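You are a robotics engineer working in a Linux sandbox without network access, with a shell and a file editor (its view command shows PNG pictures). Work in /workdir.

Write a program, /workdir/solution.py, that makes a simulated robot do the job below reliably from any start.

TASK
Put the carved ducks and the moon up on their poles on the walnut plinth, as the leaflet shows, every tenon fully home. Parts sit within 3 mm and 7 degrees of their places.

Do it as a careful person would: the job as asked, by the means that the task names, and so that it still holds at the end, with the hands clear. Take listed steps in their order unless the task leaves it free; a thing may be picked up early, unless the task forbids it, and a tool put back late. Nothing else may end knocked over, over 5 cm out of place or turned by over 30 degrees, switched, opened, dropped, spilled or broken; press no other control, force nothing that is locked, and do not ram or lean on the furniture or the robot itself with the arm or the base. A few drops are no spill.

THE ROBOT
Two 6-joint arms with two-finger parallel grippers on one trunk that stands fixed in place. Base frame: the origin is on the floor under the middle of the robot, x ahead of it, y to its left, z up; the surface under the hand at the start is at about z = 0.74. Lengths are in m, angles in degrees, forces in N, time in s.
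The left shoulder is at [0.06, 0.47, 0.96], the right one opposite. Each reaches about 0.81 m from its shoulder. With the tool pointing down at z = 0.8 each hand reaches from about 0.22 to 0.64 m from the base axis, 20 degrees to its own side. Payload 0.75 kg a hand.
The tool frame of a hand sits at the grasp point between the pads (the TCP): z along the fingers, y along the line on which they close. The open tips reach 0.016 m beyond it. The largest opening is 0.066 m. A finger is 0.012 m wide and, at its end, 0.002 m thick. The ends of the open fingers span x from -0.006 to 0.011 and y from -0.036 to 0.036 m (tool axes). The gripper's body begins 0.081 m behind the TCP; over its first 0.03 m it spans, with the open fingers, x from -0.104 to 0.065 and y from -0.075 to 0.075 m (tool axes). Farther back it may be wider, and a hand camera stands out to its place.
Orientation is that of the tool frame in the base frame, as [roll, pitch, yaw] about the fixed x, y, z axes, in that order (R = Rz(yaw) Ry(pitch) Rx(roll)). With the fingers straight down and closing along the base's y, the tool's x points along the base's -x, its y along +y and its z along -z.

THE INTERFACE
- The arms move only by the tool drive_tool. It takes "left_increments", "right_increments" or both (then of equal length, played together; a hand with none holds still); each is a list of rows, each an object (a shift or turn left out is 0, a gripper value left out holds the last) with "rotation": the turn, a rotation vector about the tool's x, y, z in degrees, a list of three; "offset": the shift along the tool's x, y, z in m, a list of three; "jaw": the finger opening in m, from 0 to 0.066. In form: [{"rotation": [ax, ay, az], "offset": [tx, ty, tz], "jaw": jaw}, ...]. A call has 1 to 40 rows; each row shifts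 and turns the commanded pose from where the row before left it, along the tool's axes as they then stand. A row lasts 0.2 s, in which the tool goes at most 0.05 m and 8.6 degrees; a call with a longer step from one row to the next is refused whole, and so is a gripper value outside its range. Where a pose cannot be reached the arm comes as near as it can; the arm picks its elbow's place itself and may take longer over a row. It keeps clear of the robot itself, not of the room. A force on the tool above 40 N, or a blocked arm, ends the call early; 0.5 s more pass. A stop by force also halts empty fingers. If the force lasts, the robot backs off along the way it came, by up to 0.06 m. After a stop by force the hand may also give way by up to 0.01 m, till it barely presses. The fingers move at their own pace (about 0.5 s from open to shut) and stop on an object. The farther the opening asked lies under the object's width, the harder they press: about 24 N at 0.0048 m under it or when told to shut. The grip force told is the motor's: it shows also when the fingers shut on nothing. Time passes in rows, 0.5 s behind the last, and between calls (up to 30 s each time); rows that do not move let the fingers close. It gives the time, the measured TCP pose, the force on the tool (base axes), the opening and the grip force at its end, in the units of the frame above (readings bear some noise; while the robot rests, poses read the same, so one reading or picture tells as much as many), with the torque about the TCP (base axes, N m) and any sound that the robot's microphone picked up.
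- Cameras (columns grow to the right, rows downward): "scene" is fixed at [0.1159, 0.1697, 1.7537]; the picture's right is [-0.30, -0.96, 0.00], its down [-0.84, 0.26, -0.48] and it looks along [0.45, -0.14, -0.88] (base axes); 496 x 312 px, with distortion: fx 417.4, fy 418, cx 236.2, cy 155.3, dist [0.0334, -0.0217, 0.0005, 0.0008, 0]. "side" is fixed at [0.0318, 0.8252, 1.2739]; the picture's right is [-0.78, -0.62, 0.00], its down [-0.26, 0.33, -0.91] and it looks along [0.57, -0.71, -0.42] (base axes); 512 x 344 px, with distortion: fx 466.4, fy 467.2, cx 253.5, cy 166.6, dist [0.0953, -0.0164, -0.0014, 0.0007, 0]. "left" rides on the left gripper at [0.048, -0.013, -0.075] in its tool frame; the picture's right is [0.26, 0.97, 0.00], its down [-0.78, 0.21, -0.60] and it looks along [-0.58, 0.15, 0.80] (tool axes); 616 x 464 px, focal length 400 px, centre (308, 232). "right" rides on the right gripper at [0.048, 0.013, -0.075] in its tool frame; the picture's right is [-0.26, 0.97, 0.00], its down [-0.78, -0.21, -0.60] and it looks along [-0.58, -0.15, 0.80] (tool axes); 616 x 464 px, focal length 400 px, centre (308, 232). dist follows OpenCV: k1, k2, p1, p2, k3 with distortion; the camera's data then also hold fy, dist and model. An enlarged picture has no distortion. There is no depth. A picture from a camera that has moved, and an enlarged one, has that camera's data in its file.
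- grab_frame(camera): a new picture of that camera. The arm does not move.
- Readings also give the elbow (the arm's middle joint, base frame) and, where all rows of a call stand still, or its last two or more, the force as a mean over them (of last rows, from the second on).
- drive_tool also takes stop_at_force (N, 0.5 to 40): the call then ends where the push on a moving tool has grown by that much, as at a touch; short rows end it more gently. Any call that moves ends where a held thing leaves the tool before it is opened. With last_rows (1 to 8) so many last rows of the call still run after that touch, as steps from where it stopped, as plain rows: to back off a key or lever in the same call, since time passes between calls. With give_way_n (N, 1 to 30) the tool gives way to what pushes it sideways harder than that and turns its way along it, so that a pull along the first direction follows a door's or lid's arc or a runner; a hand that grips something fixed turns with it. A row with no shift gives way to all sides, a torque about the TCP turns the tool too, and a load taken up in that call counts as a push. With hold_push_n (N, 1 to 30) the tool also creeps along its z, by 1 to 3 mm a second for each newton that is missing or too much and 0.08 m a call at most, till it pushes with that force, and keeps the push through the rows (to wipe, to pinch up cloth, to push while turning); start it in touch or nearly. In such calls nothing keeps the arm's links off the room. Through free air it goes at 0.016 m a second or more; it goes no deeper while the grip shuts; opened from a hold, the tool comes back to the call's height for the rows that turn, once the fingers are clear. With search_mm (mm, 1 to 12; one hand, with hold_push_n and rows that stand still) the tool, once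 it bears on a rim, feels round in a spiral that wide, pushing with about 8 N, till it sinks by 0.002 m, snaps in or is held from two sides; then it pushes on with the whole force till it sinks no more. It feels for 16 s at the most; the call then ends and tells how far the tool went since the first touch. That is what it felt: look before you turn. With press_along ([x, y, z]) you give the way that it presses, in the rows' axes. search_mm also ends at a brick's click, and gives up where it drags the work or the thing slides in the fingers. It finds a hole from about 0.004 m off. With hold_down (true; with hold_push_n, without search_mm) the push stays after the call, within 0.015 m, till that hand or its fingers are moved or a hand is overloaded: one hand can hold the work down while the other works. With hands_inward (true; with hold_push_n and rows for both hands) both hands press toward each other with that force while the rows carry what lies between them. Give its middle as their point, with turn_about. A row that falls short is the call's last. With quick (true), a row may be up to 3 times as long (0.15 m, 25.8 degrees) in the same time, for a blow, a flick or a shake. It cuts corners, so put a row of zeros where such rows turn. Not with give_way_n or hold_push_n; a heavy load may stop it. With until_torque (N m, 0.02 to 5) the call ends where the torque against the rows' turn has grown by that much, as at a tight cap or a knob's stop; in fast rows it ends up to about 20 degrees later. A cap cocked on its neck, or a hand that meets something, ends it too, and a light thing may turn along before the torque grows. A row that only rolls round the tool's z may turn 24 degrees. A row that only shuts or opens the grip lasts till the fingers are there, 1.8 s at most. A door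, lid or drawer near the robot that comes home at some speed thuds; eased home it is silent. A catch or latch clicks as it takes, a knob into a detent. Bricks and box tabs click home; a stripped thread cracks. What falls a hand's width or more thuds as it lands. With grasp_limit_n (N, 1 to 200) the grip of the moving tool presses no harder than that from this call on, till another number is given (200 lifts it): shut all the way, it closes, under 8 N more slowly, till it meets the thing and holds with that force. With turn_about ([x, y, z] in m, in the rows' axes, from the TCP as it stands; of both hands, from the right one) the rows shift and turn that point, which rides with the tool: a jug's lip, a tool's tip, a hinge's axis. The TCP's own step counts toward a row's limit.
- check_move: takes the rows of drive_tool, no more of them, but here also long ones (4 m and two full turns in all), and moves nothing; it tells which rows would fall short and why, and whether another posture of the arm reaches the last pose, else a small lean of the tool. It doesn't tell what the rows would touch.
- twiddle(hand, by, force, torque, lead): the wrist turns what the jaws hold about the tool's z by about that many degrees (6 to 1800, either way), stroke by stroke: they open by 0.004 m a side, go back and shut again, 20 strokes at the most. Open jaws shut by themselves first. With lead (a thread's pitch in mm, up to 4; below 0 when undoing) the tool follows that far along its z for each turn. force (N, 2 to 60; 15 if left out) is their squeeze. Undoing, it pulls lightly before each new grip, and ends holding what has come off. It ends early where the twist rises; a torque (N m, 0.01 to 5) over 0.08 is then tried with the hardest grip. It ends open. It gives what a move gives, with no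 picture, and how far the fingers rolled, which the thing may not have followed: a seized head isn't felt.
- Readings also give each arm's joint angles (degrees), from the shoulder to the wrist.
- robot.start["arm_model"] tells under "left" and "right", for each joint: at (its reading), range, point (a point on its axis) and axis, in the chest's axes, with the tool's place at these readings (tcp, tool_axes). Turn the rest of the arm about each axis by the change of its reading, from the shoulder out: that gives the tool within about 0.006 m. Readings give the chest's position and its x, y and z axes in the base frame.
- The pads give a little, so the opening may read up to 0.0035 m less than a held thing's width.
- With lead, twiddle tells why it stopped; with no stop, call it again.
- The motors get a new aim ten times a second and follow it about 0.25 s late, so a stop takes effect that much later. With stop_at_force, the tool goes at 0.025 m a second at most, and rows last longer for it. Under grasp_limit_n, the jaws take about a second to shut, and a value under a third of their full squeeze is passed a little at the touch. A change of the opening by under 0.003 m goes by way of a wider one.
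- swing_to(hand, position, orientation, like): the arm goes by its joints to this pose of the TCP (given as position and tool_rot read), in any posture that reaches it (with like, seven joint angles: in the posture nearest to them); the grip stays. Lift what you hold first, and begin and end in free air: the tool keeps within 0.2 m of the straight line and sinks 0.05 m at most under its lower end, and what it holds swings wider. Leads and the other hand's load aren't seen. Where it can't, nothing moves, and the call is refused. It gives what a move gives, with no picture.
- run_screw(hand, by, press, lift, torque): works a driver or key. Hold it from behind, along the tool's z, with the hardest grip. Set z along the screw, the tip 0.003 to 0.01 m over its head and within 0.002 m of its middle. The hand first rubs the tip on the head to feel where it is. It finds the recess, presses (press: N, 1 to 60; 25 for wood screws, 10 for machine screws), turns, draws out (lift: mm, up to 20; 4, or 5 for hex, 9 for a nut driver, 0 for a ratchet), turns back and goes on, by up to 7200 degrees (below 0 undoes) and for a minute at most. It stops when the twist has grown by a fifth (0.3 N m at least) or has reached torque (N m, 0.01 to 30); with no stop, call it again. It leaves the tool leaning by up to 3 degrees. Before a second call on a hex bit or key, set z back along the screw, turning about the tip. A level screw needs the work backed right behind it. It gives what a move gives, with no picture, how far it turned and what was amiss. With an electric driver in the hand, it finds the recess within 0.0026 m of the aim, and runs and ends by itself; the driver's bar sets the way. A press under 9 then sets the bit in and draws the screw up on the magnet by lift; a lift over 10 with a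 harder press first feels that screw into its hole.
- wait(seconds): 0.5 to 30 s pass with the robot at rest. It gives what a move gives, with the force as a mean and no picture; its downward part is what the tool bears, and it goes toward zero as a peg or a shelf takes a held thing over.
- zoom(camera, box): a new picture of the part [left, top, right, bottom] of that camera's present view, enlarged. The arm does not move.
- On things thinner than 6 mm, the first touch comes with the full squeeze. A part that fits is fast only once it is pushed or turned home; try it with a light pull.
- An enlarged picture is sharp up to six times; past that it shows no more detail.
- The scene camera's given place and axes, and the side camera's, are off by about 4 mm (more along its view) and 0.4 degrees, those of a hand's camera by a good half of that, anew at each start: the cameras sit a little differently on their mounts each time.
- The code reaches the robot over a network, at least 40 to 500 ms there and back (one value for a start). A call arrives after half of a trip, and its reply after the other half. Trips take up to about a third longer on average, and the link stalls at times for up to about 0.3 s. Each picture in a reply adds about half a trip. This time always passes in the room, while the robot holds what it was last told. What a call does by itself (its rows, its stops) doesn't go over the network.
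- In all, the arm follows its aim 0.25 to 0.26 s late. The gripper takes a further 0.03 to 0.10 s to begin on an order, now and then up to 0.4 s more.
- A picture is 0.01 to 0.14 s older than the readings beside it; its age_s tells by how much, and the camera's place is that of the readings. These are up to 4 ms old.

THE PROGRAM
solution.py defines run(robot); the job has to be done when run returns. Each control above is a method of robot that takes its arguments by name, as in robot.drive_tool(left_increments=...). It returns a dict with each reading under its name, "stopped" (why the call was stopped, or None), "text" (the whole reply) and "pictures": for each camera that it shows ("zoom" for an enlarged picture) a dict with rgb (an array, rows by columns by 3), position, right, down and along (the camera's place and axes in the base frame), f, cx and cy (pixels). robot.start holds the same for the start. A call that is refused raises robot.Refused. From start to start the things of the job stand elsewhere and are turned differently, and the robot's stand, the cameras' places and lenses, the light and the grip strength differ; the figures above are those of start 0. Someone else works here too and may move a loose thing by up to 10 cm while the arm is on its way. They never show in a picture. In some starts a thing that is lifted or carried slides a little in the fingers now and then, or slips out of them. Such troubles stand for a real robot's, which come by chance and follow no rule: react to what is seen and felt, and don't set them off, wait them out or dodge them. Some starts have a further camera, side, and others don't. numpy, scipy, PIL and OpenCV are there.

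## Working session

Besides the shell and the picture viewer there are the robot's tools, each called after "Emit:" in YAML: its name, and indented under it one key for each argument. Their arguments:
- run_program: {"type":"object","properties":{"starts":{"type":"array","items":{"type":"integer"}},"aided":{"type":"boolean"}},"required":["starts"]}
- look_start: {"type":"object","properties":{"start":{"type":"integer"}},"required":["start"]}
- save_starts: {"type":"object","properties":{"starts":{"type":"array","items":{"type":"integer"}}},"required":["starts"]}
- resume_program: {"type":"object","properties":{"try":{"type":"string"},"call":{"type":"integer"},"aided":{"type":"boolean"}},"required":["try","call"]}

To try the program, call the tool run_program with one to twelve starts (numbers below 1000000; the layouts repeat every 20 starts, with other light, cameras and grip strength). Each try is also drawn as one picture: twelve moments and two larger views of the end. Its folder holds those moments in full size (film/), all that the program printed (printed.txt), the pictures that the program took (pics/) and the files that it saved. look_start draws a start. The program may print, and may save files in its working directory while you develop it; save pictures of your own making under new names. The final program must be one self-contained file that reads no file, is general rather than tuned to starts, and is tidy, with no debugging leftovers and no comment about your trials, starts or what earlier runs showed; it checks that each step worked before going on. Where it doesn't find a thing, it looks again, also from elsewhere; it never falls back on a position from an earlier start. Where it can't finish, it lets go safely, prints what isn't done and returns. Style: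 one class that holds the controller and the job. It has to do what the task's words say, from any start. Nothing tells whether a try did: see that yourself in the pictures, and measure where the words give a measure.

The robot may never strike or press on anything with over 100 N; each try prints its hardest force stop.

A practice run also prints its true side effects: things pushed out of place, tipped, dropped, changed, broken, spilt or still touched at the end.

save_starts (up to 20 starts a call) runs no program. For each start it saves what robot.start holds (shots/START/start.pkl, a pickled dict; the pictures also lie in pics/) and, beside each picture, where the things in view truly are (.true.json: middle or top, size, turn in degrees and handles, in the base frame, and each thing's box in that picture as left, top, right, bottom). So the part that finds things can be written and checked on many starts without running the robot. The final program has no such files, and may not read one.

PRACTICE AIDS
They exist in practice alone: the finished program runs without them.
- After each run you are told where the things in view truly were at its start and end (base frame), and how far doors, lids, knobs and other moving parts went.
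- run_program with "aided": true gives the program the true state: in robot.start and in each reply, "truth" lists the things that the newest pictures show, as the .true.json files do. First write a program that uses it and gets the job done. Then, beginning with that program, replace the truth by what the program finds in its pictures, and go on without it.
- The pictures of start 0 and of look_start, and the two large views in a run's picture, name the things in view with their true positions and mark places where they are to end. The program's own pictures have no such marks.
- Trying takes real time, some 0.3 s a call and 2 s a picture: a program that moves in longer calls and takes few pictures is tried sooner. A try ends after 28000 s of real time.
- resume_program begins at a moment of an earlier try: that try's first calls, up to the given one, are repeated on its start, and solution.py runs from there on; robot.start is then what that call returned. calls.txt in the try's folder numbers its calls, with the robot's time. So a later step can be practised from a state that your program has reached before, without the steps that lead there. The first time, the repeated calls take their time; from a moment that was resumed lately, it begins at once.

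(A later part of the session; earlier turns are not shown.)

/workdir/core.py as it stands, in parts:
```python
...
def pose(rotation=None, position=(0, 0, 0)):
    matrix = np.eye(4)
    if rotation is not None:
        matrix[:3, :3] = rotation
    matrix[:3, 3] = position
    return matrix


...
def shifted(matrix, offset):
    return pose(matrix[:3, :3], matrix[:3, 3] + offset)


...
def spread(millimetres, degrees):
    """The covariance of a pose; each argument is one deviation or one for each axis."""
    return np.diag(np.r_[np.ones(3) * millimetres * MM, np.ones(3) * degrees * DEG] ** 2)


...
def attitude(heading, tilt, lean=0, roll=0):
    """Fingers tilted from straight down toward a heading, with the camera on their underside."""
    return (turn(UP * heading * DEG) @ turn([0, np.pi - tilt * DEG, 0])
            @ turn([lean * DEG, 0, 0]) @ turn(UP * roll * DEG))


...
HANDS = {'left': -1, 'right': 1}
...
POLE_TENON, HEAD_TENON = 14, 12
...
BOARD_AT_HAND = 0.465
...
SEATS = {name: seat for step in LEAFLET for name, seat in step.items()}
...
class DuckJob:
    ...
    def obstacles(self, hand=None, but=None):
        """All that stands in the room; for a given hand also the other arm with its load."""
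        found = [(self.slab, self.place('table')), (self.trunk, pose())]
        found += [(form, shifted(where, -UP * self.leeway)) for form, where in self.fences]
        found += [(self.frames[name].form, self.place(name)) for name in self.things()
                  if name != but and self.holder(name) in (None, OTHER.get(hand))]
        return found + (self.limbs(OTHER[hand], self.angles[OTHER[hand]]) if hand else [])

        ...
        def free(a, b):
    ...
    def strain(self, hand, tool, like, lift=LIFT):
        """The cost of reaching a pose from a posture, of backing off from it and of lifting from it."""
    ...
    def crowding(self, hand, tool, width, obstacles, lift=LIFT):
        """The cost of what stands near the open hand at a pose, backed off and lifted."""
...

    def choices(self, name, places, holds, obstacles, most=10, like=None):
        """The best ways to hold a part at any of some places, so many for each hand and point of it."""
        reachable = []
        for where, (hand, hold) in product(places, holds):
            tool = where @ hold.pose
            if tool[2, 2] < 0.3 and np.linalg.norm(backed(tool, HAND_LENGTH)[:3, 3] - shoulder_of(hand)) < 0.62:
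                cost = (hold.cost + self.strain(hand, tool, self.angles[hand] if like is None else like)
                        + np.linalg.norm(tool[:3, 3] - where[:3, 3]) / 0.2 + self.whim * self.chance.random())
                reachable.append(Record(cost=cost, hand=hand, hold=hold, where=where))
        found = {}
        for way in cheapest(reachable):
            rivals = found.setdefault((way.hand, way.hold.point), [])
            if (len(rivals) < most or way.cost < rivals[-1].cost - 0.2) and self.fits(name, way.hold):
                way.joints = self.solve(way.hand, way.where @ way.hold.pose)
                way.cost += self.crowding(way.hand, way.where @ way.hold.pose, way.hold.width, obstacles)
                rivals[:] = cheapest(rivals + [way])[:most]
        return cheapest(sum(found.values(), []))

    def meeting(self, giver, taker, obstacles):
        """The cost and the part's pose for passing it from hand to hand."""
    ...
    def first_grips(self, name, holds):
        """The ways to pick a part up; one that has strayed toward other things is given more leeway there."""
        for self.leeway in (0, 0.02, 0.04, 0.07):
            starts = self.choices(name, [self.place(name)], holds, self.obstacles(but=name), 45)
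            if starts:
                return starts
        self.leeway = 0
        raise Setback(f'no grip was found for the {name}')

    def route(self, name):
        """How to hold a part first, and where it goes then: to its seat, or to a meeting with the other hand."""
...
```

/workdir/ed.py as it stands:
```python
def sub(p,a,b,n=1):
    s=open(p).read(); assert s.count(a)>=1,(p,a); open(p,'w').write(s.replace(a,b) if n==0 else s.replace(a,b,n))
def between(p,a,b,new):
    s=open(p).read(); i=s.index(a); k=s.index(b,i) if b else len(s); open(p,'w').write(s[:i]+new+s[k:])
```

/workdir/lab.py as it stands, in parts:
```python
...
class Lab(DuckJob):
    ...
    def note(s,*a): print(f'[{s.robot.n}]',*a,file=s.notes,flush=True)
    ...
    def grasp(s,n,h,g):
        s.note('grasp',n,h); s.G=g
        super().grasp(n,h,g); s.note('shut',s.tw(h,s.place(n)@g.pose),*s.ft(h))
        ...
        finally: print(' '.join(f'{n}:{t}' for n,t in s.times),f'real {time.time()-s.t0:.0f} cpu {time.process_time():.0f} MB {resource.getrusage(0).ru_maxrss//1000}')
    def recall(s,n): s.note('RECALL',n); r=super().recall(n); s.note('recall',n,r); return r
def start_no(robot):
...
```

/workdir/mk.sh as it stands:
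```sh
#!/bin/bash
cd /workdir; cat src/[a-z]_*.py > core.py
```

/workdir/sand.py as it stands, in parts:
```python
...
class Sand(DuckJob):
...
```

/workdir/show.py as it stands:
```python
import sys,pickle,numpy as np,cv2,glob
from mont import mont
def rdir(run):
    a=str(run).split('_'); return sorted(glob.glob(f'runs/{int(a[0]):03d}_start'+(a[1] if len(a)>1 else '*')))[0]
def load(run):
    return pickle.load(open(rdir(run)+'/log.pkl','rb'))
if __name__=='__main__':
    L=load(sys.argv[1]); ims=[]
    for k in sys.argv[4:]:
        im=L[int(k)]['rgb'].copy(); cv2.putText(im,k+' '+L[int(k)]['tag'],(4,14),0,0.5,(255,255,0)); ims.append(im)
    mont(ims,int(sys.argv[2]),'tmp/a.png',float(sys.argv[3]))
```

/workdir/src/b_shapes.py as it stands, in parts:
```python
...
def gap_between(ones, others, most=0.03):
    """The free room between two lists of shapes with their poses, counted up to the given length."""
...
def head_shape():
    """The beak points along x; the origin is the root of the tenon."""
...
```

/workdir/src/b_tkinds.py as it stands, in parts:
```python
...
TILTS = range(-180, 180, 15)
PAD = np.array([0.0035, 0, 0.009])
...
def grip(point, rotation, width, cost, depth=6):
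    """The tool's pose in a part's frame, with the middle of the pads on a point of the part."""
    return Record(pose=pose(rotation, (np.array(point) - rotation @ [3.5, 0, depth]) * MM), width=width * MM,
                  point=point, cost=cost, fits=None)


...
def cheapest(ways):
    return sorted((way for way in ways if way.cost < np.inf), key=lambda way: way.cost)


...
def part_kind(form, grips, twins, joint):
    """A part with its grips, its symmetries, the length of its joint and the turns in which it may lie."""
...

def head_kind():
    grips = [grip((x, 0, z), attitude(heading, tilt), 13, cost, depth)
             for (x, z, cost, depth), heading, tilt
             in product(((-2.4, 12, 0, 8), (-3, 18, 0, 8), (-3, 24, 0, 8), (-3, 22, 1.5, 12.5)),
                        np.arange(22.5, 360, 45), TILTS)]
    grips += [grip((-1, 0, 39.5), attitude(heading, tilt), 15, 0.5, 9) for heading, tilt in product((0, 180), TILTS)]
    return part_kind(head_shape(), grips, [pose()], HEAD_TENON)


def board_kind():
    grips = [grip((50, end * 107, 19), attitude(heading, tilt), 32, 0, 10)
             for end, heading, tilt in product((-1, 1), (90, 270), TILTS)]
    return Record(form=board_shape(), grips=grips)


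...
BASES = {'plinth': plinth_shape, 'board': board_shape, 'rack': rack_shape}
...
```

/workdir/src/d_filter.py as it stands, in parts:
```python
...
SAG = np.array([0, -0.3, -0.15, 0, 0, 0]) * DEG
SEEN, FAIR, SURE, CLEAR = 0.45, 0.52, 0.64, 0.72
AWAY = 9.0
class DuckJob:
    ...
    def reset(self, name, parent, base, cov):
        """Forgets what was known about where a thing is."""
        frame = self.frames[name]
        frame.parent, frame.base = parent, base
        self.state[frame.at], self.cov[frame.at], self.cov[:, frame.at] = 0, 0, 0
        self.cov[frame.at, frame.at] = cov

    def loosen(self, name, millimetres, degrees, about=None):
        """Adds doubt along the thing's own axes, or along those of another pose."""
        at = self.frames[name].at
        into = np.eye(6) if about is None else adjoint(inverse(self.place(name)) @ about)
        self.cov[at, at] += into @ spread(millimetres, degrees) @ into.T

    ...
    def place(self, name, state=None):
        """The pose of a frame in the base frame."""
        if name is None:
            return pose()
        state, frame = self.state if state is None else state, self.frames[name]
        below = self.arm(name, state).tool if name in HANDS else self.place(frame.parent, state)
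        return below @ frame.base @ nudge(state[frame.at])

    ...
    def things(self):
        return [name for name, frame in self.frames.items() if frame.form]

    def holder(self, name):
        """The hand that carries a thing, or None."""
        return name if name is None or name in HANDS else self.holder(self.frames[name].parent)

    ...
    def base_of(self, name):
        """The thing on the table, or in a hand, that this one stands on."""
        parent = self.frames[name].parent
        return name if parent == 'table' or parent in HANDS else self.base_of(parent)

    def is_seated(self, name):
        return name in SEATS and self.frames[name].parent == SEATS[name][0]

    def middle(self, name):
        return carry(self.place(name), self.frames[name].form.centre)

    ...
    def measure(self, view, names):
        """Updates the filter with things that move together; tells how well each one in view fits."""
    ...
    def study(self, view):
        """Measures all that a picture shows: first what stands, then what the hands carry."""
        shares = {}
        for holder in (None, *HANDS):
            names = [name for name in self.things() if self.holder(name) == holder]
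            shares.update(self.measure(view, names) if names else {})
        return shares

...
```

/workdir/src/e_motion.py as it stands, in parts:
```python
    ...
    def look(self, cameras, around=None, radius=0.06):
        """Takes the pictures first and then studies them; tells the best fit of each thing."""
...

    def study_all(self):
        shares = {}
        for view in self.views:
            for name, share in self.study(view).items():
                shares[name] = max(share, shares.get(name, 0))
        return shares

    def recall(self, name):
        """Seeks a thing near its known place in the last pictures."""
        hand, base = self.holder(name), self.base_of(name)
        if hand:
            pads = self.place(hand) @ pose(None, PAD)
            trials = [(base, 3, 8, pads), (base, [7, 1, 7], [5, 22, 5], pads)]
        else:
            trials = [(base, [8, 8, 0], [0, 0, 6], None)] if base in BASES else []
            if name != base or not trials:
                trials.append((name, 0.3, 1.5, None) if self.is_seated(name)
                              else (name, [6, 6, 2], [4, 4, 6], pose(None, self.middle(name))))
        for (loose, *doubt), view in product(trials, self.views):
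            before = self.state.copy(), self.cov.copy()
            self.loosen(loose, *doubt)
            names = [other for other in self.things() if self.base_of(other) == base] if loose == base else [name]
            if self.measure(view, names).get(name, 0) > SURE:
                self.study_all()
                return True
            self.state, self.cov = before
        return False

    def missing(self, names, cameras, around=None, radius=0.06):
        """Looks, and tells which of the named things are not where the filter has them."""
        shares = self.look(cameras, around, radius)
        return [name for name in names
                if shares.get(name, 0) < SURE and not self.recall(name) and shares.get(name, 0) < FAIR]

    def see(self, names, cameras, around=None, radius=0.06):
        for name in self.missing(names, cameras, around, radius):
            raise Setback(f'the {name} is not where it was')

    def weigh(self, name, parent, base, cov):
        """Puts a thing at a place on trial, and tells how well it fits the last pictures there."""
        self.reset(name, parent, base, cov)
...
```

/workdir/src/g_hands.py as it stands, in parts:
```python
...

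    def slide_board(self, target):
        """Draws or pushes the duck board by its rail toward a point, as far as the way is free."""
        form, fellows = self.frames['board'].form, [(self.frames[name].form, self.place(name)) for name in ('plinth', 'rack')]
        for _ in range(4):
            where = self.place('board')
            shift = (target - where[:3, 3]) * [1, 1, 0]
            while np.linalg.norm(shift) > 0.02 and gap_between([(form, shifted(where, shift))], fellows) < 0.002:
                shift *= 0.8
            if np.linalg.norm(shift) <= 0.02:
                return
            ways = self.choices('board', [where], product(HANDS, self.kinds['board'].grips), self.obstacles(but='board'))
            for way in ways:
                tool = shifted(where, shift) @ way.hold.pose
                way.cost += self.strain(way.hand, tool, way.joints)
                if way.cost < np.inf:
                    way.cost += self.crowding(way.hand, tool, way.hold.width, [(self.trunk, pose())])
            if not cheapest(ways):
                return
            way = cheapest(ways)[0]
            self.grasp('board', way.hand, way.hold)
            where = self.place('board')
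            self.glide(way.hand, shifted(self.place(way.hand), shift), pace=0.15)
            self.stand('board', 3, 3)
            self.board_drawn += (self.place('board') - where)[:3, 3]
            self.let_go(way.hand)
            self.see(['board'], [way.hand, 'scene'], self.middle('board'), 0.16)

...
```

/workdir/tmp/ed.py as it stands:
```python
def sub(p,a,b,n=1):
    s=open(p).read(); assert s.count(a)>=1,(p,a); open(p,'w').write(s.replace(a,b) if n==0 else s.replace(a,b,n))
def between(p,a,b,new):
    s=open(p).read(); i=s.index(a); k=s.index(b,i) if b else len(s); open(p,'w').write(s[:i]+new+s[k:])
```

```bash
cd /workdir && cat sand.py t7.py t13.py rs.py ov.py; ls runs | tail -30; df -h /workdir | tail -1; free -m
```

```text
"offline sandbox: an ideal robot with the true layout"
import pickle,time
from core import *
import shapes as SH
from views import truth_of
np.set_printoptions(precision=2,suppress=True,linewidth=200)
class Refused(Exception): pass
class Sand(DuckJob):
    def __init__(s,st,survey=True):
        super().__init__(Record(wait=lambda **k:0,Refused=Refused,start=pickle.load(open(f'/workdir/shots/{st}/start.pkl','rb')))); s.G=SH.groups(truth_of(st))
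        if survey: s.survey()
    def find(s,name):
        if name in BASES and s.middle(name)[2]>2: s.reset(name,'table',inverse(s.place('table'))@s.G[name],spread(0,0))
        return True
    def deal(s,names,parent,slots,costs,cov):
        order=(4,0,2,1,3,5) if parent=='rack' else (0,3,2,1) if 'body' in names[0] else (3,2,1,0)
        super().deal(names,parent,slots,-np.eye(len(names))[list(order)],cov)
    def weigh(s,name,parent,base,cov): s.reset(name,parent,base,cov); return 0
    def tone_of(s,v,n): return np.zeros(3)
    def picture(s,camera,*a,**k): return s.lenses[camera]
    def measure(s,view,names): return {n:.9 for n in names}
    def look(s,cameras,*a,**k): s.views=[s.lenses[c] for c in cameras]; return {n:.9 for n in s.things()}
    def follow(s,hand,stations,**k): s.angles[hand]=stations[-1]; s.aim[hand]=stations[-1]+SAG; return s.drive(hand,stations,**k)
    def drive(s,hand,stations,jaw=None,**k):
        if jaw is not None: s.reply[hand+'_grip_width']=jaw or s.opening(hand)-SPARE-MM
        return True
from sand import *
import sys,traceback
class S2(Sand):
    def route(s,n):
        t=time.time(); r=super().route(n); w=r.start
        if not s.holder(n) or time.time()-t>8: print('route',n,f'{time.time()-t:.1f}s',round(r.cost,1),w.hand,np.round(w.hold.point or 0),(s.place(n)@w.hold.pose)[:3,2],r.taker and r.taker.hand)
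        return r
    def travel(s,h,goal,jaw=None,pace=1):
        try:
            t=time.time(); super().travel(h,goal,jaw); t=time.time()-t
            if t>2: print('   travel',h,round(t,1))
        except Setback:
            ob=s.obstacles(h)
            print(''.join(traceback.format_stack()[-5:-1]))
            for q in (s.angles[h],goal): print((q/DEG).round(),arm_links(h,q).tool[:3,3],[[round(gap_between([l],[o])*1000) for l in s.limbs(h,q,jaw)] for o in ob if gap_between(s.limbs(h,q,jaw),[o])<.015])
            raise
    def watch(s,h,*a,**k):
        r=super().watch(h,*a,**k)
        if not r: print('   NO WATCH',h,a[1])
        return r
for st in sys.argv[1:]:
    t=time.time(); j=S2(int(st),False); j.work(); print(st,'board',j.place('board')[:3,3],f'{time.time()-t:.0f}s')
from sand import *
import sys
for st in sys.argv[1:]:
    j=Sand(int(st)); j.slide_board(np.r_[BOARD_AT_HAND, j.place('board')[1:3, 3]])
    for n,(sup,seat) in SEATS.items():
        if 'head' in n:
            r=j.route(n); w=r.start; print(st,n,round(r.cost,1),w.hand,w.hold.point,(j.place(n)@w.hold.pose)[:3,2],r.taker and (r.taker.hand,r.taker.hold.point))
        j.reset(n,sup,seat,spread(0,0))
"restore a filter snapshot offline"
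import pickle,ov
from lab import *
from show import rdir
class Off(DuckJob):
    tw=Lab.tw; sd=Lab.sd
_J={}
def restore(run,k,which='after'):
    d=ov.snap(run,k); S=d[which]
    if not _J: _J[0]=Off(Record(start=pickle.load(open('/workdir/shots/0/start.pkl','rb')))); _J[1]={n:f.form for n,f in _J[0].frames.items()}
    j=copy.copy(_J[0]); forms=_J[1]; j.slots={}; j.tones={}
    j.frames={n:Record(parent=p,base=b,at=at,form=forms.get(n)) for n,(p,b,at) in S['frames'].items()}
    j.state,j.cov,j.reply,j.angles,j.aim=S['state'].copy(),S['cov'].copy(),S['reply'],S['angles'],S['aim']
    return j,view(run,k)
def view(run,k):
    d=ov.snap(run,k); v=view_of(d['camera'],d['pic']); v.pic=d['pic']; return v
def rect(j,v,n,z,xs,ys,s=10):
    X,Y=np.meshgrid(np.arange(*xs,1/s),np.arange(*ys,1/s)); P=np.stack([X,Y,X*0+z],-1)*MM
    uv=project(v,carry(inverse(j.place(v.camera+' camera'))@j.place(n),P)).astype(np.float32)
    return cv2.remap(v.pic['rgb'],uv,None,cv2.INTER_CUBIC)
def ckpt(run,tag,cls=None):
    from glob import glob
    n,d,extra=pickle.load(open(sorted(glob(f'{rdir(run)}/ck/{tag}*.pkl'))[0],'rb')); cls=cls or Off; s=cls.__new__(cls); vars(s).update(d); s.views=[]; s.kinds=KINDS(); s.leeway=0
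    for m,k in s.kinds.items(): s.frames[m].form=k.form
    return s
def why(j,n,hand,hold,where):
    names=['table','trunk']+['fB','fR','fP'][:len(j.fences)]+[m for m in j.things() if m!=n]; ob=j.obstacles(but=n); T=where@hold.pose; res=[]
    for sn,st in(('at',T),('back',backed(T)),('up',shifted(T,UP*LIFT))):
        for ln,l in zip(('fing','knu','wrist','link'),j.limbs(hand,j.solve(hand,st),hold.width+SPARE)):
            for nm,o in zip(names,ob): res.append((gap_between([l],[o])*1000,sn,ln,nm))
    res.sort(); seen=set(); out=[]
    for g,sn,ln,nm in res:
        if (ln,nm) not in seen and g<8: seen.add((ln,nm)); out.append(f'{ln}/{nm}/{sn}:{g:.0f}')
    return min(r[0] for r in res),' '.join(out[:3])
def table(j,n,where,top=7):
    L=[]; c=[0,0]
    for hand,hold in product(HANDS,j.kinds[n].grips):
        T=where@hold.pose
        if T[2,2]<.3 and j.strain(hand,T,j.angles[hand])<np.inf:
            c[0]+=1
            if j.fits(n,hold): c[1]+=1; l=j.limbs(hand,j.solve(hand,T),hold.width+SPARE); L.append((min(gap_between(l,j.obstacles(but=n)),.004)*1000-hold.cost,hand,hold))
    print(n,c)
    for g,hand,hold in sorted(L,key=lambda e:-e[0])[:top]: print('  ',hand,np.array(hold.point),(where@hold.pose)[:3,2],why(j,n,hand,hold,where)[1])
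"python3 ov.py RUN[_start] COLS SCALE ids  (id with r suffix = raw picture) -> tmp/a.png"
import sys,cv2,pickle,numpy as np
from show import rdir; from mont import mont
def snap(run,k):
    d=pickle.load(open(f'{rdir(run)}/snap/{int(k):03d}.pkl','rb')); d['pic']['rgb']=cv2.imdecode(d['pic']['rgb'],1); return d
if __name__=='__main__':
    ims=[]
    for k in sys.argv[4:]:
        if k.endswith('r'): ims.append((255*(snap(sys.argv[1],k[:-1])['pic']['rgb']/255.)**.75).astype(np.uint8))
        else: ims.append(cv2.imread(f'{rdir(sys.argv[1])}/ov/{int(k):03d}.jpg')[...,::-1].copy())
    mont(ims,int(sys.argv[2]),'tmp/a.png',float(sys.argv[3]))
017_start0
017_start4
017_start6
017_start9
018_start0
018_start4
018_start9
019_start10
019_start11
019_start13
019_start15
019_start17
019_start18
019_start19
019_start8
020_start15
021_start15
022_start15
023_start15
024_start20
024_start22
024_start24
024_start26
024_start29
024_start32
024_start33
024_start35
024_start37
024_start38
025_start26
/dev/vda        252G   15G   67G  19% /
               total        used        free      shared  buff/cache   available
Mem:            3991         379        2016          13        1855        3612
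Swap:              0           0           0
```

View /workdir/start0/pics/000_scene.png

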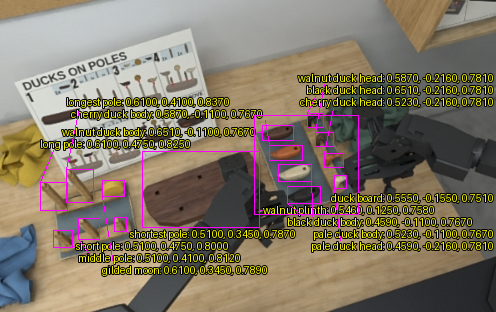

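```bash
cd /workdir && ./mk.sh && cat > t25.py <<'E'
from sand import *
import sys
for st in sys.argv[1:]:
    j=Sand(int(st)); 
    where=j.place('board')
    ways=j.choices('board',[where],product(HANDS,j.kinds['board'].grips),j.obstacles(but='board'))
    print(st,where[:3,3])
    for way in ways[:12]:
        out=[]
        for sh in (0.09,0.075,0.06,0.045):
            tool=shifted(where,[-sh,0,0])@way.hold.pose
            c=j.strain(way.hand,tool,way.joints)
            c2=j.crowding(way.hand,tool,way.hold.width,[(j.trunk,pose())]) if c<np.inf else np.inf
            out.append(f'{c:.1f}+{c2:.1f}')
        print(' ',way.hand,way.hold.point,(where@way.hold.pose)[:3,2],(where@way.hold.pose)[:3,0],round(way.cost,1),out)
E
python3 t25.py 0 6; cat runs/025_start26/printed.txt | tail -30
```

```text
0 [ 0.56 -0.15  0.74]
  right (50, -107, 19) [ 0.71 -0.   -0.71] [ 0.71 -0.    0.71] 1.8 ['0.1+inf', '0.1+inf', '0.1+inf', '0.2+2.4']
  right (50, -107, 19) [ 0.71 -0.   -0.71] [-0.71 -0.   -0.71] 2.0 ['0.3+inf', '0.3+inf', '0.2+inf', '0.2+0.8']
  right (50, -107, 19) [ 0.5  -0.   -0.87] [ 0.87 -0.    0.5 ] 2.8 ['0.6+inf', '0.7+inf', '0.7+1.5', '0.7+0.2']
  right (50, -107, 19) [ 0.5   0.   -0.87] [-0.87 -0.   -0.5 ] 3.0 ['0.6+0.1', '0.7+0.1', '0.7+0.1', '0.7+0.1']
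6 [ 0.56 -0.15  0.74]
  right (50, -107, 19) [ 0.71 -0.   -0.71] [ 0.71 -0.    0.71] 1.8 ['0.1+inf', '0.1+inf', '0.1+inf', '0.2+2.4']
  right (50, -107, 19) [ 0.71 -0.   -0.71] [-0.71 -0.   -0.71] 2.0 ['0.3+inf', '0.3+inf', '0.2+inf', '0.2+0.8']
  right (50, -107, 19) [ 0.5  -0.   -0.87] [ 0.87 -0.    0.5 ] 2.8 ['0.6+inf', '0.7+inf', '0.7+1.5', '0.7+0.2']
  right (50, -107, 19) [ 0.5   0.   -0.87] [-0.87 -0.   -0.5 ] 3.0 ['0.6+0.1', '0.7+0.1', '0.7+0.1', '0.7+0.1']
28 left hand would fall short: row 20, 21, 22, 23, 24, 25, 26, 27, 28, 29, 30, 31, 32, 33, 34, 35, 36, 37, 38 (row 20: the arm would meet the robot's body; short by 0.008 m and 0.0 degrees; no clear posture reaches the last pose from here; it does with the tool turned by [0.0, 28.0, -10.0] degrees about the base axes)
28 right hand would fall short: row 31, 32, 33, 34, 35, 36, 37, 38 (row 31: the arm would meet the robot's body; short by 0.005 m and 0.0 degrees; no clear posture reaches the last pose from here)
28 every row is in reach
25 every row is in reach
26 every row is in reach
28 every row is in reach
15 every row is in reach
26 right hand would fall short: row 29, 30, 31, 32, 33, 34, 35, 36 (row 29: the arm would meet the robot's body; short by 0.006 m and 0.0 degrees; no clear posture reaches the last pose from here)
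20 every row is in reach
26 every row is in reach
28 right hand would fall short: row 21, 22, 23, 24, 25, 26, 27, 28, 29, 30, 31, 32, 33, 34, 35, 36, 37, 38 (row 21: the arm would meet the robot's body; short by 0.003 m and 0.0 degrees; no clear posture reaches the last pose from here)
```

```bash
cd /workdir && cat > tmp/e1.py <<'E'
import sys; sys.path.insert(0,'/workdir')
from ed import *
between('src/g_hands.py','    def slide_board','            self.grasp(\'board\'','''    def board_stroke(self, target):
        """The longest free shift of the board toward a point, with a grip that can go along; or None."""
        kind, where = self.kinds['board'], self.place('board')
        fellows = [(self.frames[name].form, self.place(name)) for name in ('plinth', 'rack')]
        shift = (target - where[:3, 3]) * [1, 1, 0]
        while np.linalg.norm(shift) > 0.02:
            if gap_between([(kind.form, shifted(where, shift))], fellows) > 0.002:
                ways = self.choices('board', [where], product(HANDS, kind.grips), self.obstacles(but='board'))
                for way in ways:
                    way.shift, tool = shift, shifted(where, shift) @ way.hold.pose
                    way.cost += self.strain(way.hand, tool, way.joints)
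                    if way.cost < np.inf:
                        way.cost += self.crowding(way.hand, tool, way.hold.width, [(self.trunk, pose())])
                if cheapest(ways):
                    return cheapest(ways)[0]
            shift = shift * 0.85
        return None

    def slide_board(self, target):
        """Draws or pushes the duck board by its rail toward a point, as far as the way is free."""
        for _ in range(4):
            way = self.board_stroke(target)
            if not way:
                return
''')
sub('src/g_hands.py',"shifted(self.place(way.hand), shift), pace=0.15)","shifted(self.place(way.hand), way.shift), pace=0.15)")
between('src/b_tkinds.py','def head_kind','def board_kind','''def head_kind():
    grips = [grip((-3, 0, z), attitude(heading, tilt), 13, cost, depth)
             for (z, cost, depth), heading, tilt
             in product(((18, 0, 8), (24, 0, 8), (22, 1.5, 12.5)), np.arange(22.5, 360, 45), TILTS)]
    grips += [grip((-1, 0, 39.5), attitude(heading, tilt), 15, 0.5, 9) for heading, tilt in product((0, 180), TILTS)]
    grips += [grip((0, 0, -8), attitude(heading, tilt), 8, 1.5, 12.5)
              for heading, tilt in product(range(0, 360, 90), TILTS)]
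    grips += [grip((-3, 0, 21), attitude(heading, tilt), 13.6, 2.5, 12.5) for heading, tilt in product((90, 270), TILTS)]
    return part_kind(head_shape(), grips, [pose()], HEAD_TENON)


''')
between('src/e_motion.py','    def study_all','    def see(','''    def study_all(self):
        """The best fit of each thing in the last pictures; for a held one, the camera on its hand decides."""
        shares, own = {}, {}
        for view in self.views:
            for name, share in self.study(view).items():
                shares[name] = max(share, shares.get(name, 0))
                if view.camera == self.holder(name):
                    own[name] = share
        return shares | own

    def recall(self, name, share):
        """Seeks a thing that fits poorly near its known place in the last pictures; tells how well it fits then."""
        hand, base, views = self.holder(name), self.base_of(name), self.views
        if hand:
            pads = self.place(hand) @ pose(None, PAD)
            trials = [(base, 3, 8, pads), (base, [7, 1, 7], [5, 22, 5], pads), (base, 4, 20, pads)]
            views = [view for view in views if view.camera == hand] or views
        else:
            trials = [(base, [8, 8, 0], [0, 0, 6], None)] if base in BASES else []
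            if name != base or not trials:
                trials.append((name, 0.3, 1.5, None) if self.is_seated(name)
                              else (name, [6, 6, 2], [4, 4, 6], pose(None, self.middle(name))))
        before = best = self.state, self.cov
        for (loose, *doubt), view in product(trials, views):
            self.state, self.cov = before[0].copy(), before[1].copy()
            self.loosen(loose, *doubt)
            names = [other for other in self.things() if self.base_of(other) == base] if loose == base else [name]
            found = self.measure(view, names).get(name, 0)
            if found > max(SURE, share + 0.04):
                share, best = found, (self.state, self.cov)
            if share > (PLAIN if hand else SURE):
                break
        self.state, self.cov = best
        if best is not before:
            self.study_all()
        return share

    def missing(self, names, cameras, around=None, radius=0.06):
        """Looks, and tells which of the named things are not where the filter has them."""
        shares = dict.fromkeys(names, 0) | self.look(cameras, around, radius)
        return [name for name in names if shares[name] < (CLEAR if self.holder(name) else SURE)
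                and self.recall(name, shares[name]) < FAIR]

''')
sub('src/d_filter.py','SEEN, FAIR, SURE, CLEAR = 0.45, 0.52, 0.64, 0.72','SEEN, FAIR, SURE, CLEAR, PLAIN = 0.45, 0.52, 0.64, 0.72, 0.8')
sub('lab.py',"def recall(s,n): s.note('RECALL',n); r=super().recall(n); s.note('recall',n,r); return r","def recall(s,n,sh): s.note('RECALL',n,round(float(sh),2)); r=super().recall(n,sh); s.note('recall',n,round(float(r),2)); return r")
E
python3 tmp/e1.py && ./mk.sh && cat t24.py && python3 t13.py 0 4
```

```text
"own-view shares of held parts"
import sys,glob,pickle,collections
from lab import *
from show import rdir
D=collections.defaultdict(list); low=[]
for run in sys.argv[1:]:
    for f in sorted(glob.glob(rdir(run)+'/snap/*.pkl'),key=lambda f:int(f.split('/')[-1][:-4])):
        d=pickle.load(open(f,'rb')); S=d['after']; k=f.split('/')[-1][:-4]
        for n,(p,b,at) in S['frames'].items():
            if n in SEATS and p==d['camera']:
                v=d['shares'].get(n,0); D[n.split()[-1]].append(v)
                if v<.68: low.append(f'{run}:{k}:{short(n)}:{v*100:.0f}')
for k,v in D.items(): print(k,len(v),np.percentile(v,[1,5,10,25,50,90]))
print(' '.join(low))
0 pale head 8.7 right (-1, 0, 39.5) [-0.    0.5  -0.87] ('left', (-3, 0, 18))
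0 cherry head 7.3 right (-1, 0, 39.5) [ 0.  0. -1.] ('left', (-3, 0, 18))
0 walnut head 9.9 right (-1, 0, 39.5) [ 0.    0.26 -0.97] ('left', (-3, 0, 21))
0 black head 7.5 right (-1, 0, 39.5) [ 0. -0. -1.] ('left', (-3, 0, 18))
4 pale head 8.7 right (-1, 0, 39.5) [-0.    0.5  -0.87] ('left', (-3, 0, 18))
4 cherry head 7.3 right (-1, 0, 39.5) [ 0.  0. -1.] ('left', (-3, 0, 18))
4 walnut head 9.9 right (-1, 0, 39.5) [ 0.    0.26 -0.97] ('left', (-3, 0, 21))
4 black head 7.5 right (-1, 0, 39.5) [ 0. -0. -1.] ('left', (-3, 0, 18))
```

```bash
cd /workdir && cat > t26.py <<'E'
from sand import *
import sys
for st in sys.argv[1:]:
    j=Sand(int(st)); j.slide_board(np.r_[BOARD_AT_HAND, j.place('board')[1:3, 3]])
    for n,(sup,seat) in SEATS.items():
        if 'walnut head' in n:
            holds=list(product(HANDS,j.kinds[n].grips)); ob=j.obstacles(but=n)
            starts=j.first_grips(n,holds); ends=j.choices(n,[j.place(sup)@seat],holds,ob)
            for w in starts[:8]: print('S',w.hand,w.hold.point,w.hold.pose[:3,2],w.hold.pose[:3,0],round(w.cost,1))
            for w in ends:
                m=[j.meeting(s,w,ob)[0] for s in starts[:8]]
                print('E',w.hand,w.hold.point,w.hold.pose[:3,2],w.hold.pose[:3,0],round(w.cost,1),np.array(m))
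        j.reset(n,sup,seat,spread(0,0))
E
python3 t26.py 0
```

```text
S right (-3, 0, 24) [ 0.24  0.1  -0.97] [-0.89 -0.37 -0.26] 0.4
S right (-3, 0, 24) [ 0.46  0.19 -0.87] [-0.8  -0.33 -0.5 ] 0.4
S right (-3, 0, 24) [ 0. -0. -1.] [-0.92  0.38 -0.  ] 0.5
S right (-3, 0, 18) [ 0.24  0.1  -0.97] [-0.89 -0.37 -0.26] 0.5
S right (-3, 0, 18) [ 0.46  0.19 -0.87] [-0.8  -0.33 -0.5 ] 0.6
S right (-3, 0, 24) [ 0.65  0.27 -0.71] [-0.65 -0.27 -0.71] 0.6
S right (-3, 0, 18) [ 0. -0. -1.] [-0.92  0.38 -0.  ] 0.6
S right (-3, 0, 24) [-0.  0. -1.] [ 0.92 -0.38 -0.  ] 0.6
E left (-3, 0, 24) [ 0.46  0.19 -0.87] [-0.8  -0.33 -0.5 ] 0.3 [inf inf inf inf inf inf inf inf]
E left (-3, 0, 24) [ 0.65  0.27 -0.71] [-0.65 -0.27 -0.71] 0.4 [inf inf inf inf inf inf inf inf]
E left (-3, 0, 24) [ 0.24  0.1  -0.97] [-0.89 -0.37 -0.26] 0.4 [inf inf inf inf inf inf inf inf]
E left (-3, 0, 18) [-0.37  0.89 -0.26] [-0.1   0.24  0.97] 0.5 [inf inf inf inf inf inf inf inf]
E left (-3, 0, 24) [ 0.8   0.33 -0.5 ] [-0.46 -0.19 -0.87] 0.6 [inf inf inf inf inf inf inf inf]
E left (-3, 0, 18) [ 0.46  0.19 -0.87] [-0.8  -0.33 -0.5 ] 0.7 [inf inf inf inf inf inf inf inf]
E left (-3, 0, 18) [ 0.24  0.1  -0.97] [-0.89 -0.37 -0.26] 0.7 [inf inf inf inf inf inf inf inf]
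E left (-3, 0, 24) [ 0.65  0.27 -0.71] [0.65 0.27 0.71] 0.7 [inf inf inf inf inf inf inf inf]
E left (-3, 0, 18) [ 0.65  0.27 -0.71] [-0.65 -0.27 -0.71] 0.8 [inf inf inf inf inf inf inf inf]
E left (-3, 0, 24) [ 0.8   0.33 -0.5 ] [0.46 0.19 0.87] 0.8 [inf inf inf inf inf inf inf inf]
E left (-3, 0, 24) [ 0.46  0.19 -0.87] [0.8  0.33 0.5 ] 0.8 [inf inf inf inf inf inf inf inf]
E left (-3, 0, 18) [ 0.8   0.33 -0.5 ] [-0.46 -0.19 -0.87] 0.8 [inf inf inf inf inf inf inf inf]
E left (-3, 0, 24) [ 0.24  0.1  -0.97] [0.89 0.37 0.26] 0.8 [inf inf inf inf inf inf inf inf]
E left (-3, 0, 24) [ 0.8  -0.33 -0.5 ] [-0.46  0.19 -0.87] 0.9 [inf inf inf inf inf inf inf inf]
E left (-1, 0, 39.5) [ 0.71  0.   -0.71] [-0.71  0.   -0.71] 0.9 [inf inf inf inf inf inf inf inf]
E left (-1, 0, 39.5) [ 0.5   0.   -0.87] [-0.87  0.   -0.5 ] 1.0 [inf inf inf inf inf inf inf inf]
E left (-3, 0, 18) [ 0.8   0.33 -0.5 ] [0.46 0.19 0.87] 1.0 [inf inf inf inf inf inf inf inf]
E left (-1, 0, 39.5) [ 0.87  0.   -0.5 ] [-0.5   0.   -0.87] 1.0 [inf inf inf inf inf inf inf inf]
E left (-3, 0, 18) [ 0.65  0.27 -0.71] [0.65 0.27 0.71] 1.0 [inf inf inf inf inf inf inf inf]
E left (-3, 0, 18) [ 0.8  -0.33 -0.5 ] [-0.46  0.19 -0.87] 1.1 [inf inf inf inf inf inf inf inf]
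E left (-3, 0, 24) [ 0.8  -0.33 -0.5 ] [ 0.46 -0.19  0.87] 1.1 [inf inf inf inf inf inf inf inf]
E left (-3, 0, 18) [ 0.46  0.19 -0.87] [0.8  0.33 0.5 ] 1.1 [inf inf inf inf inf inf inf inf]
E left (-3, 0, 18) [ 0.24  0.1  -0.97] [0.89 0.37 0.26] 1.1 [inf inf inf inf inf inf inf inf]
E left (-1, 0, 39.5) [ 0.87 -0.   -0.5 ] [ 0.5  -0.    0.87] 1.2 [inf inf inf inf inf inf inf inf]
E left (-1, 0, 39.5) [ 0.97 -0.   -0.26] [ 0.26 -0.    0.97] 1.2 [inf inf inf inf inf inf inf inf]
E left (-1, 0, 39.5) [ 0.71 -0.   -0.71] [ 0.71 -0.    0.71] 1.2 [inf inf inf inf inf inf inf inf]
E left (-1, 0, 39.5) [ 0.5  -0.   -0.87] [ 0.87 -0.    0.5 ] 1.3 [inf inf inf inf inf inf inf inf]
E left (-1, 0, 39.5) [ 0.97  0.   -0.26] [-0.26  0.   -0.97] 1.6 [inf inf inf inf inf inf inf inf]
E left (-3, 0, 22) [ 0.46  0.19 -0.87] [-0.8  -0.33 -0.5 ] 1.8 [inf inf inf inf inf inf inf inf]
E left (-3, 0, 22) [ 0.65  0.27 -0.71] [-0.65 -0.27 -0.71] 1.9 [inf inf inf inf inf inf inf inf]
E left (-1, 0, 39.5) [ 0.26 -0.   -0.97] [ 0.97 -0.    0.26] 1.9 [inf inf inf inf inf inf inf inf]
E left (-3, 0, 22) [ 0.24  0.1  -0.97] [-0.89 -0.37 -0.26] 1.9 [inf inf inf inf inf inf inf inf]
E left (-1, 0, 39.5) [ 1. -0. -0.] [ 0. -0.  1.] 2.0 [inf inf inf inf inf inf inf inf]
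E left (-3, 0, 22) [ 0.8   0.33 -0.5 ] [-0.46 -0.19 -0.87] 2.1 [inf inf inf inf inf inf inf inf]
E left (-3, 0, 22) [ 0.65  0.27 -0.71] [0.65 0.27 0.71] 2.2 [inf inf inf inf inf inf inf inf]
E left (-3, 0, 22) [ 0.46  0.19 -0.87] [0.8  0.33 0.5 ] 2.3 [inf inf inf inf inf inf inf inf]
E left (-3, 0, 22) [ 0.8   0.33 -0.5 ] [0.46 0.19 0.87] 2.3 [inf inf inf inf inf inf inf inf]
E left (-3, 0, 22) [ 0.24  0.1  -0.97] [0.89 0.37 0.26] 2.4 [inf inf inf inf inf inf inf inf]
E left (-3, 0, 22) [-0.38  0.92 -0.  ] [-0.  0.  1.] 2.5 [inf inf inf inf inf inf inf inf]
E left (-3, 0, 22) [ 0.8  -0.33 -0.5 ] [-0.46  0.19 -0.87] 2.5 [inf inf inf inf inf inf inf inf]
E left (-3, 0, 21) [ 0.    0.97 -0.26] [0.   0.26 0.97] 3.1 [inf inf inf inf inf inf inf inf]
E left (-3, 0, 21) [ 0.  1. -0.] [0. 0. 1.] 3.2 [inf inf inf inf inf inf inf inf]
E left (-3, 0, 21) [ 0.    0.97 -0.26] [-0.   -0.26 -0.97] 3.3 [inf inf inf inf inf inf inf inf]
E left (-3, 0, 21) [0. 1. 0.] [ 0.  0. -1.] 4.0 [inf inf inf inf inf inf inf inf]
E left (-3, 0, 21) [0.   0.97 0.26] [ 0.    0.26 -0.97] 6.2 [inf inf inf inf inf inf inf inf]
```

```bash
cd /workdir && cat > t27.py <<'E'
"all routes of the normal job (planning only)"
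from sand import *
import sys
for st in sys.argv[1:]:
    j=Sand(int(st)); j.slide_board(np.r_[BOARD_AT_HAND, j.place('board')[1:3, 3]])
    for n,(sup,seat) in SEATS.items():
        t=time.time(); r=j.route(n); w=r.start; print(st,n.ljust(13),f'{time.time()-t:4.1f}s',round(r.cost,1),w.hand[0],np.round(w.hold.point),(j.place(n)@w.hold.pose)[:3,2],*((r.taker.hand[0],np.round(r.taker.hold.point),r.taker.hold.pose[:3,2]) if r.taker else ()))
        j.reset(n,sup,seat,spread(0,0))
E
python3 t27.py 0 > tmp/r_old.txt; cp core.py tmp/core_old.py
python3 - <<'E'
from ed import *
sub('src/e_route.py','''    def choices(self, name, places, holds, obstacles, most=10, like=None):
        """The best ways to hold a part at any of some places, so many for each hand and point of it."""''','''    def choices(self, name, places, holds, obstacles, most=4, like=None):
        """The best ways to hold a part at any of some places, so many for each hand, point and side of it."""''')
sub('src/e_route.py',"found.setdefault((way.hand, way.hold.point), [])","found.setdefault((way.hand, way.hold.point, *np.round(way.hold.pose[:3, 2] * 0.99)), [])")
sub('src/e_route.py',"self.obstacles(but=name), 45)","self.obstacles(but=name), 8)")
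E
./mk.sh; python3 t27.py 0 > tmp/r_new.txt; cat tmp/r_old.txt tmp/r_new.txt
```

```text
0 middle pole    5.3s 2.5 l [ 0.  0. 85.] [ 0.   -0.87 -0.5 ]
0 longest pole   4.8s 1.8 l [ 0.  0. 88.] [-0.    0.5  -0.87]
0 long pole      4.2s 0.9 l [ 0.  0. 43.] [ 0.   -0.5  -0.87]
0 pale body      3.5s 8.2 r [ 3  0 14] [ 0.   -0.26 -0.97] l [26.  0. 15.] [-0.26 -0.97  0.  ]
0 moon           0.9s 1.5 l [ 0  0 23] [ 0.   -0.71 -0.71]
0 walnut body    2.0s 8.6 r [10  0 14] [-0.    0.26 -0.97] l [-10.   0.  14.] [ 0.71  0.71 -0.  ]
0 short pole     4.4s 1.1 l [ 0.  0. 43.] [-0.    0.5  -0.87]
0 shortest pole  4.3s 1.3 l [ 0.  0. 35.] [ 0.   -0.5  -0.87]
0 black body     4.4s 8.2 r [ 3  0 14] [ 0.   -0.26 -0.97] l [26.  0. 15.] [-0.26 -0.97  0.  ]
0 cherry body    3.8s 8.9 r [17  0 14] [ 0.    0.26 -0.97] l [-10.   0.  14.] [ 0.26  0.97 -0.  ]
0 pale head      4.2s 8.7 r [-1.  0. 40.] [-0.    0.5  -0.87] l [-3  0 18] [-0.38 -0.92 -0.  ]
0 cherry head    7.4s 7.3 r [-1.  0. 40.] [ 0.  0. -1.] l [-3  0 18] [-0.38  0.92 -0.  ]
0 walnut head    5.4s 9.9 r [-1.  0. 40.] [ 0.    0.26 -0.97] l [-3  0 21] [ 0.  1. -0.]
0 black head     2.7s 7.5 r [-1.  0. 40.] [ 0. -0. -1.] l [-3  0 18] [-0.38 -0.92 -0.  ]
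0 middle pole    5.1s 2.5 l [ 0.  0. 85.] [ 0.   -0.87 -0.5 ]
0 longest pole   6.8s 1.8 l [ 0.  0. 88.] [-0.    0.5  -0.87]
0 long pole      3.9s 0.9 l [ 0.  0. 43.] [ 0.   -0.5  -0.87]
0 pale body      4.1s 8.2 r [ 3  0 14] [ 0.   -0.26 -0.97] l [26.  0. 15.] [-0.26 -0.97  0.  ]
0 moon           0.9s 1.5 l [ 0  0 23] [ 0.   -0.71 -0.71]
0 walnut body    2.1s 8.6 r [10  0 14] [-0.    0.26 -0.97] l [-10.   0.  14.] [ 0.71  0.71 -0.  ]
0 short pole     2.5s 1.1 l [ 0.  0. 43.] [-0.    0.5  -0.87]
0 shortest pole  3.2s 1.3 l [ 0.  0. 35.] [ 0.   -0.5  -0.87]
0 black body     5.0s 8.2 r [ 3  0 14] [ 0.   -0.26 -0.97] l [26.  0. 15.] [-0.26 -0.97  0.  ]
0 cherry body    3.5s 8.9 r [17  0 14] [ 0.    0.26 -0.97] l [-10.   0.  14.] [ 0.26  0.97 -0.  ]
0 pale head      3.7s 8.7 r [-1.  0. 40.] [-0.    0.5  -0.87] l [-3  0 18] [-0.38 -0.92 -0.  ]
0 cherry head    4.5s 7.3 r [-1.  0. 40.] [ 0.  0. -1.] l [-3  0 18] [-0.38  0.92 -0.  ]
0 walnut head    5.0s 8.1 r [-1.  0. 40.] [ 0.  0. -1.] l [-3  0 18] [-0.38  0.92 -0.  ]
0 black head     2.7s 7.5 r [-1.  0. 40.] [ 0. -0. -1.] l [-3  0 18] [-0.38 -0.92 -0.  ]
```

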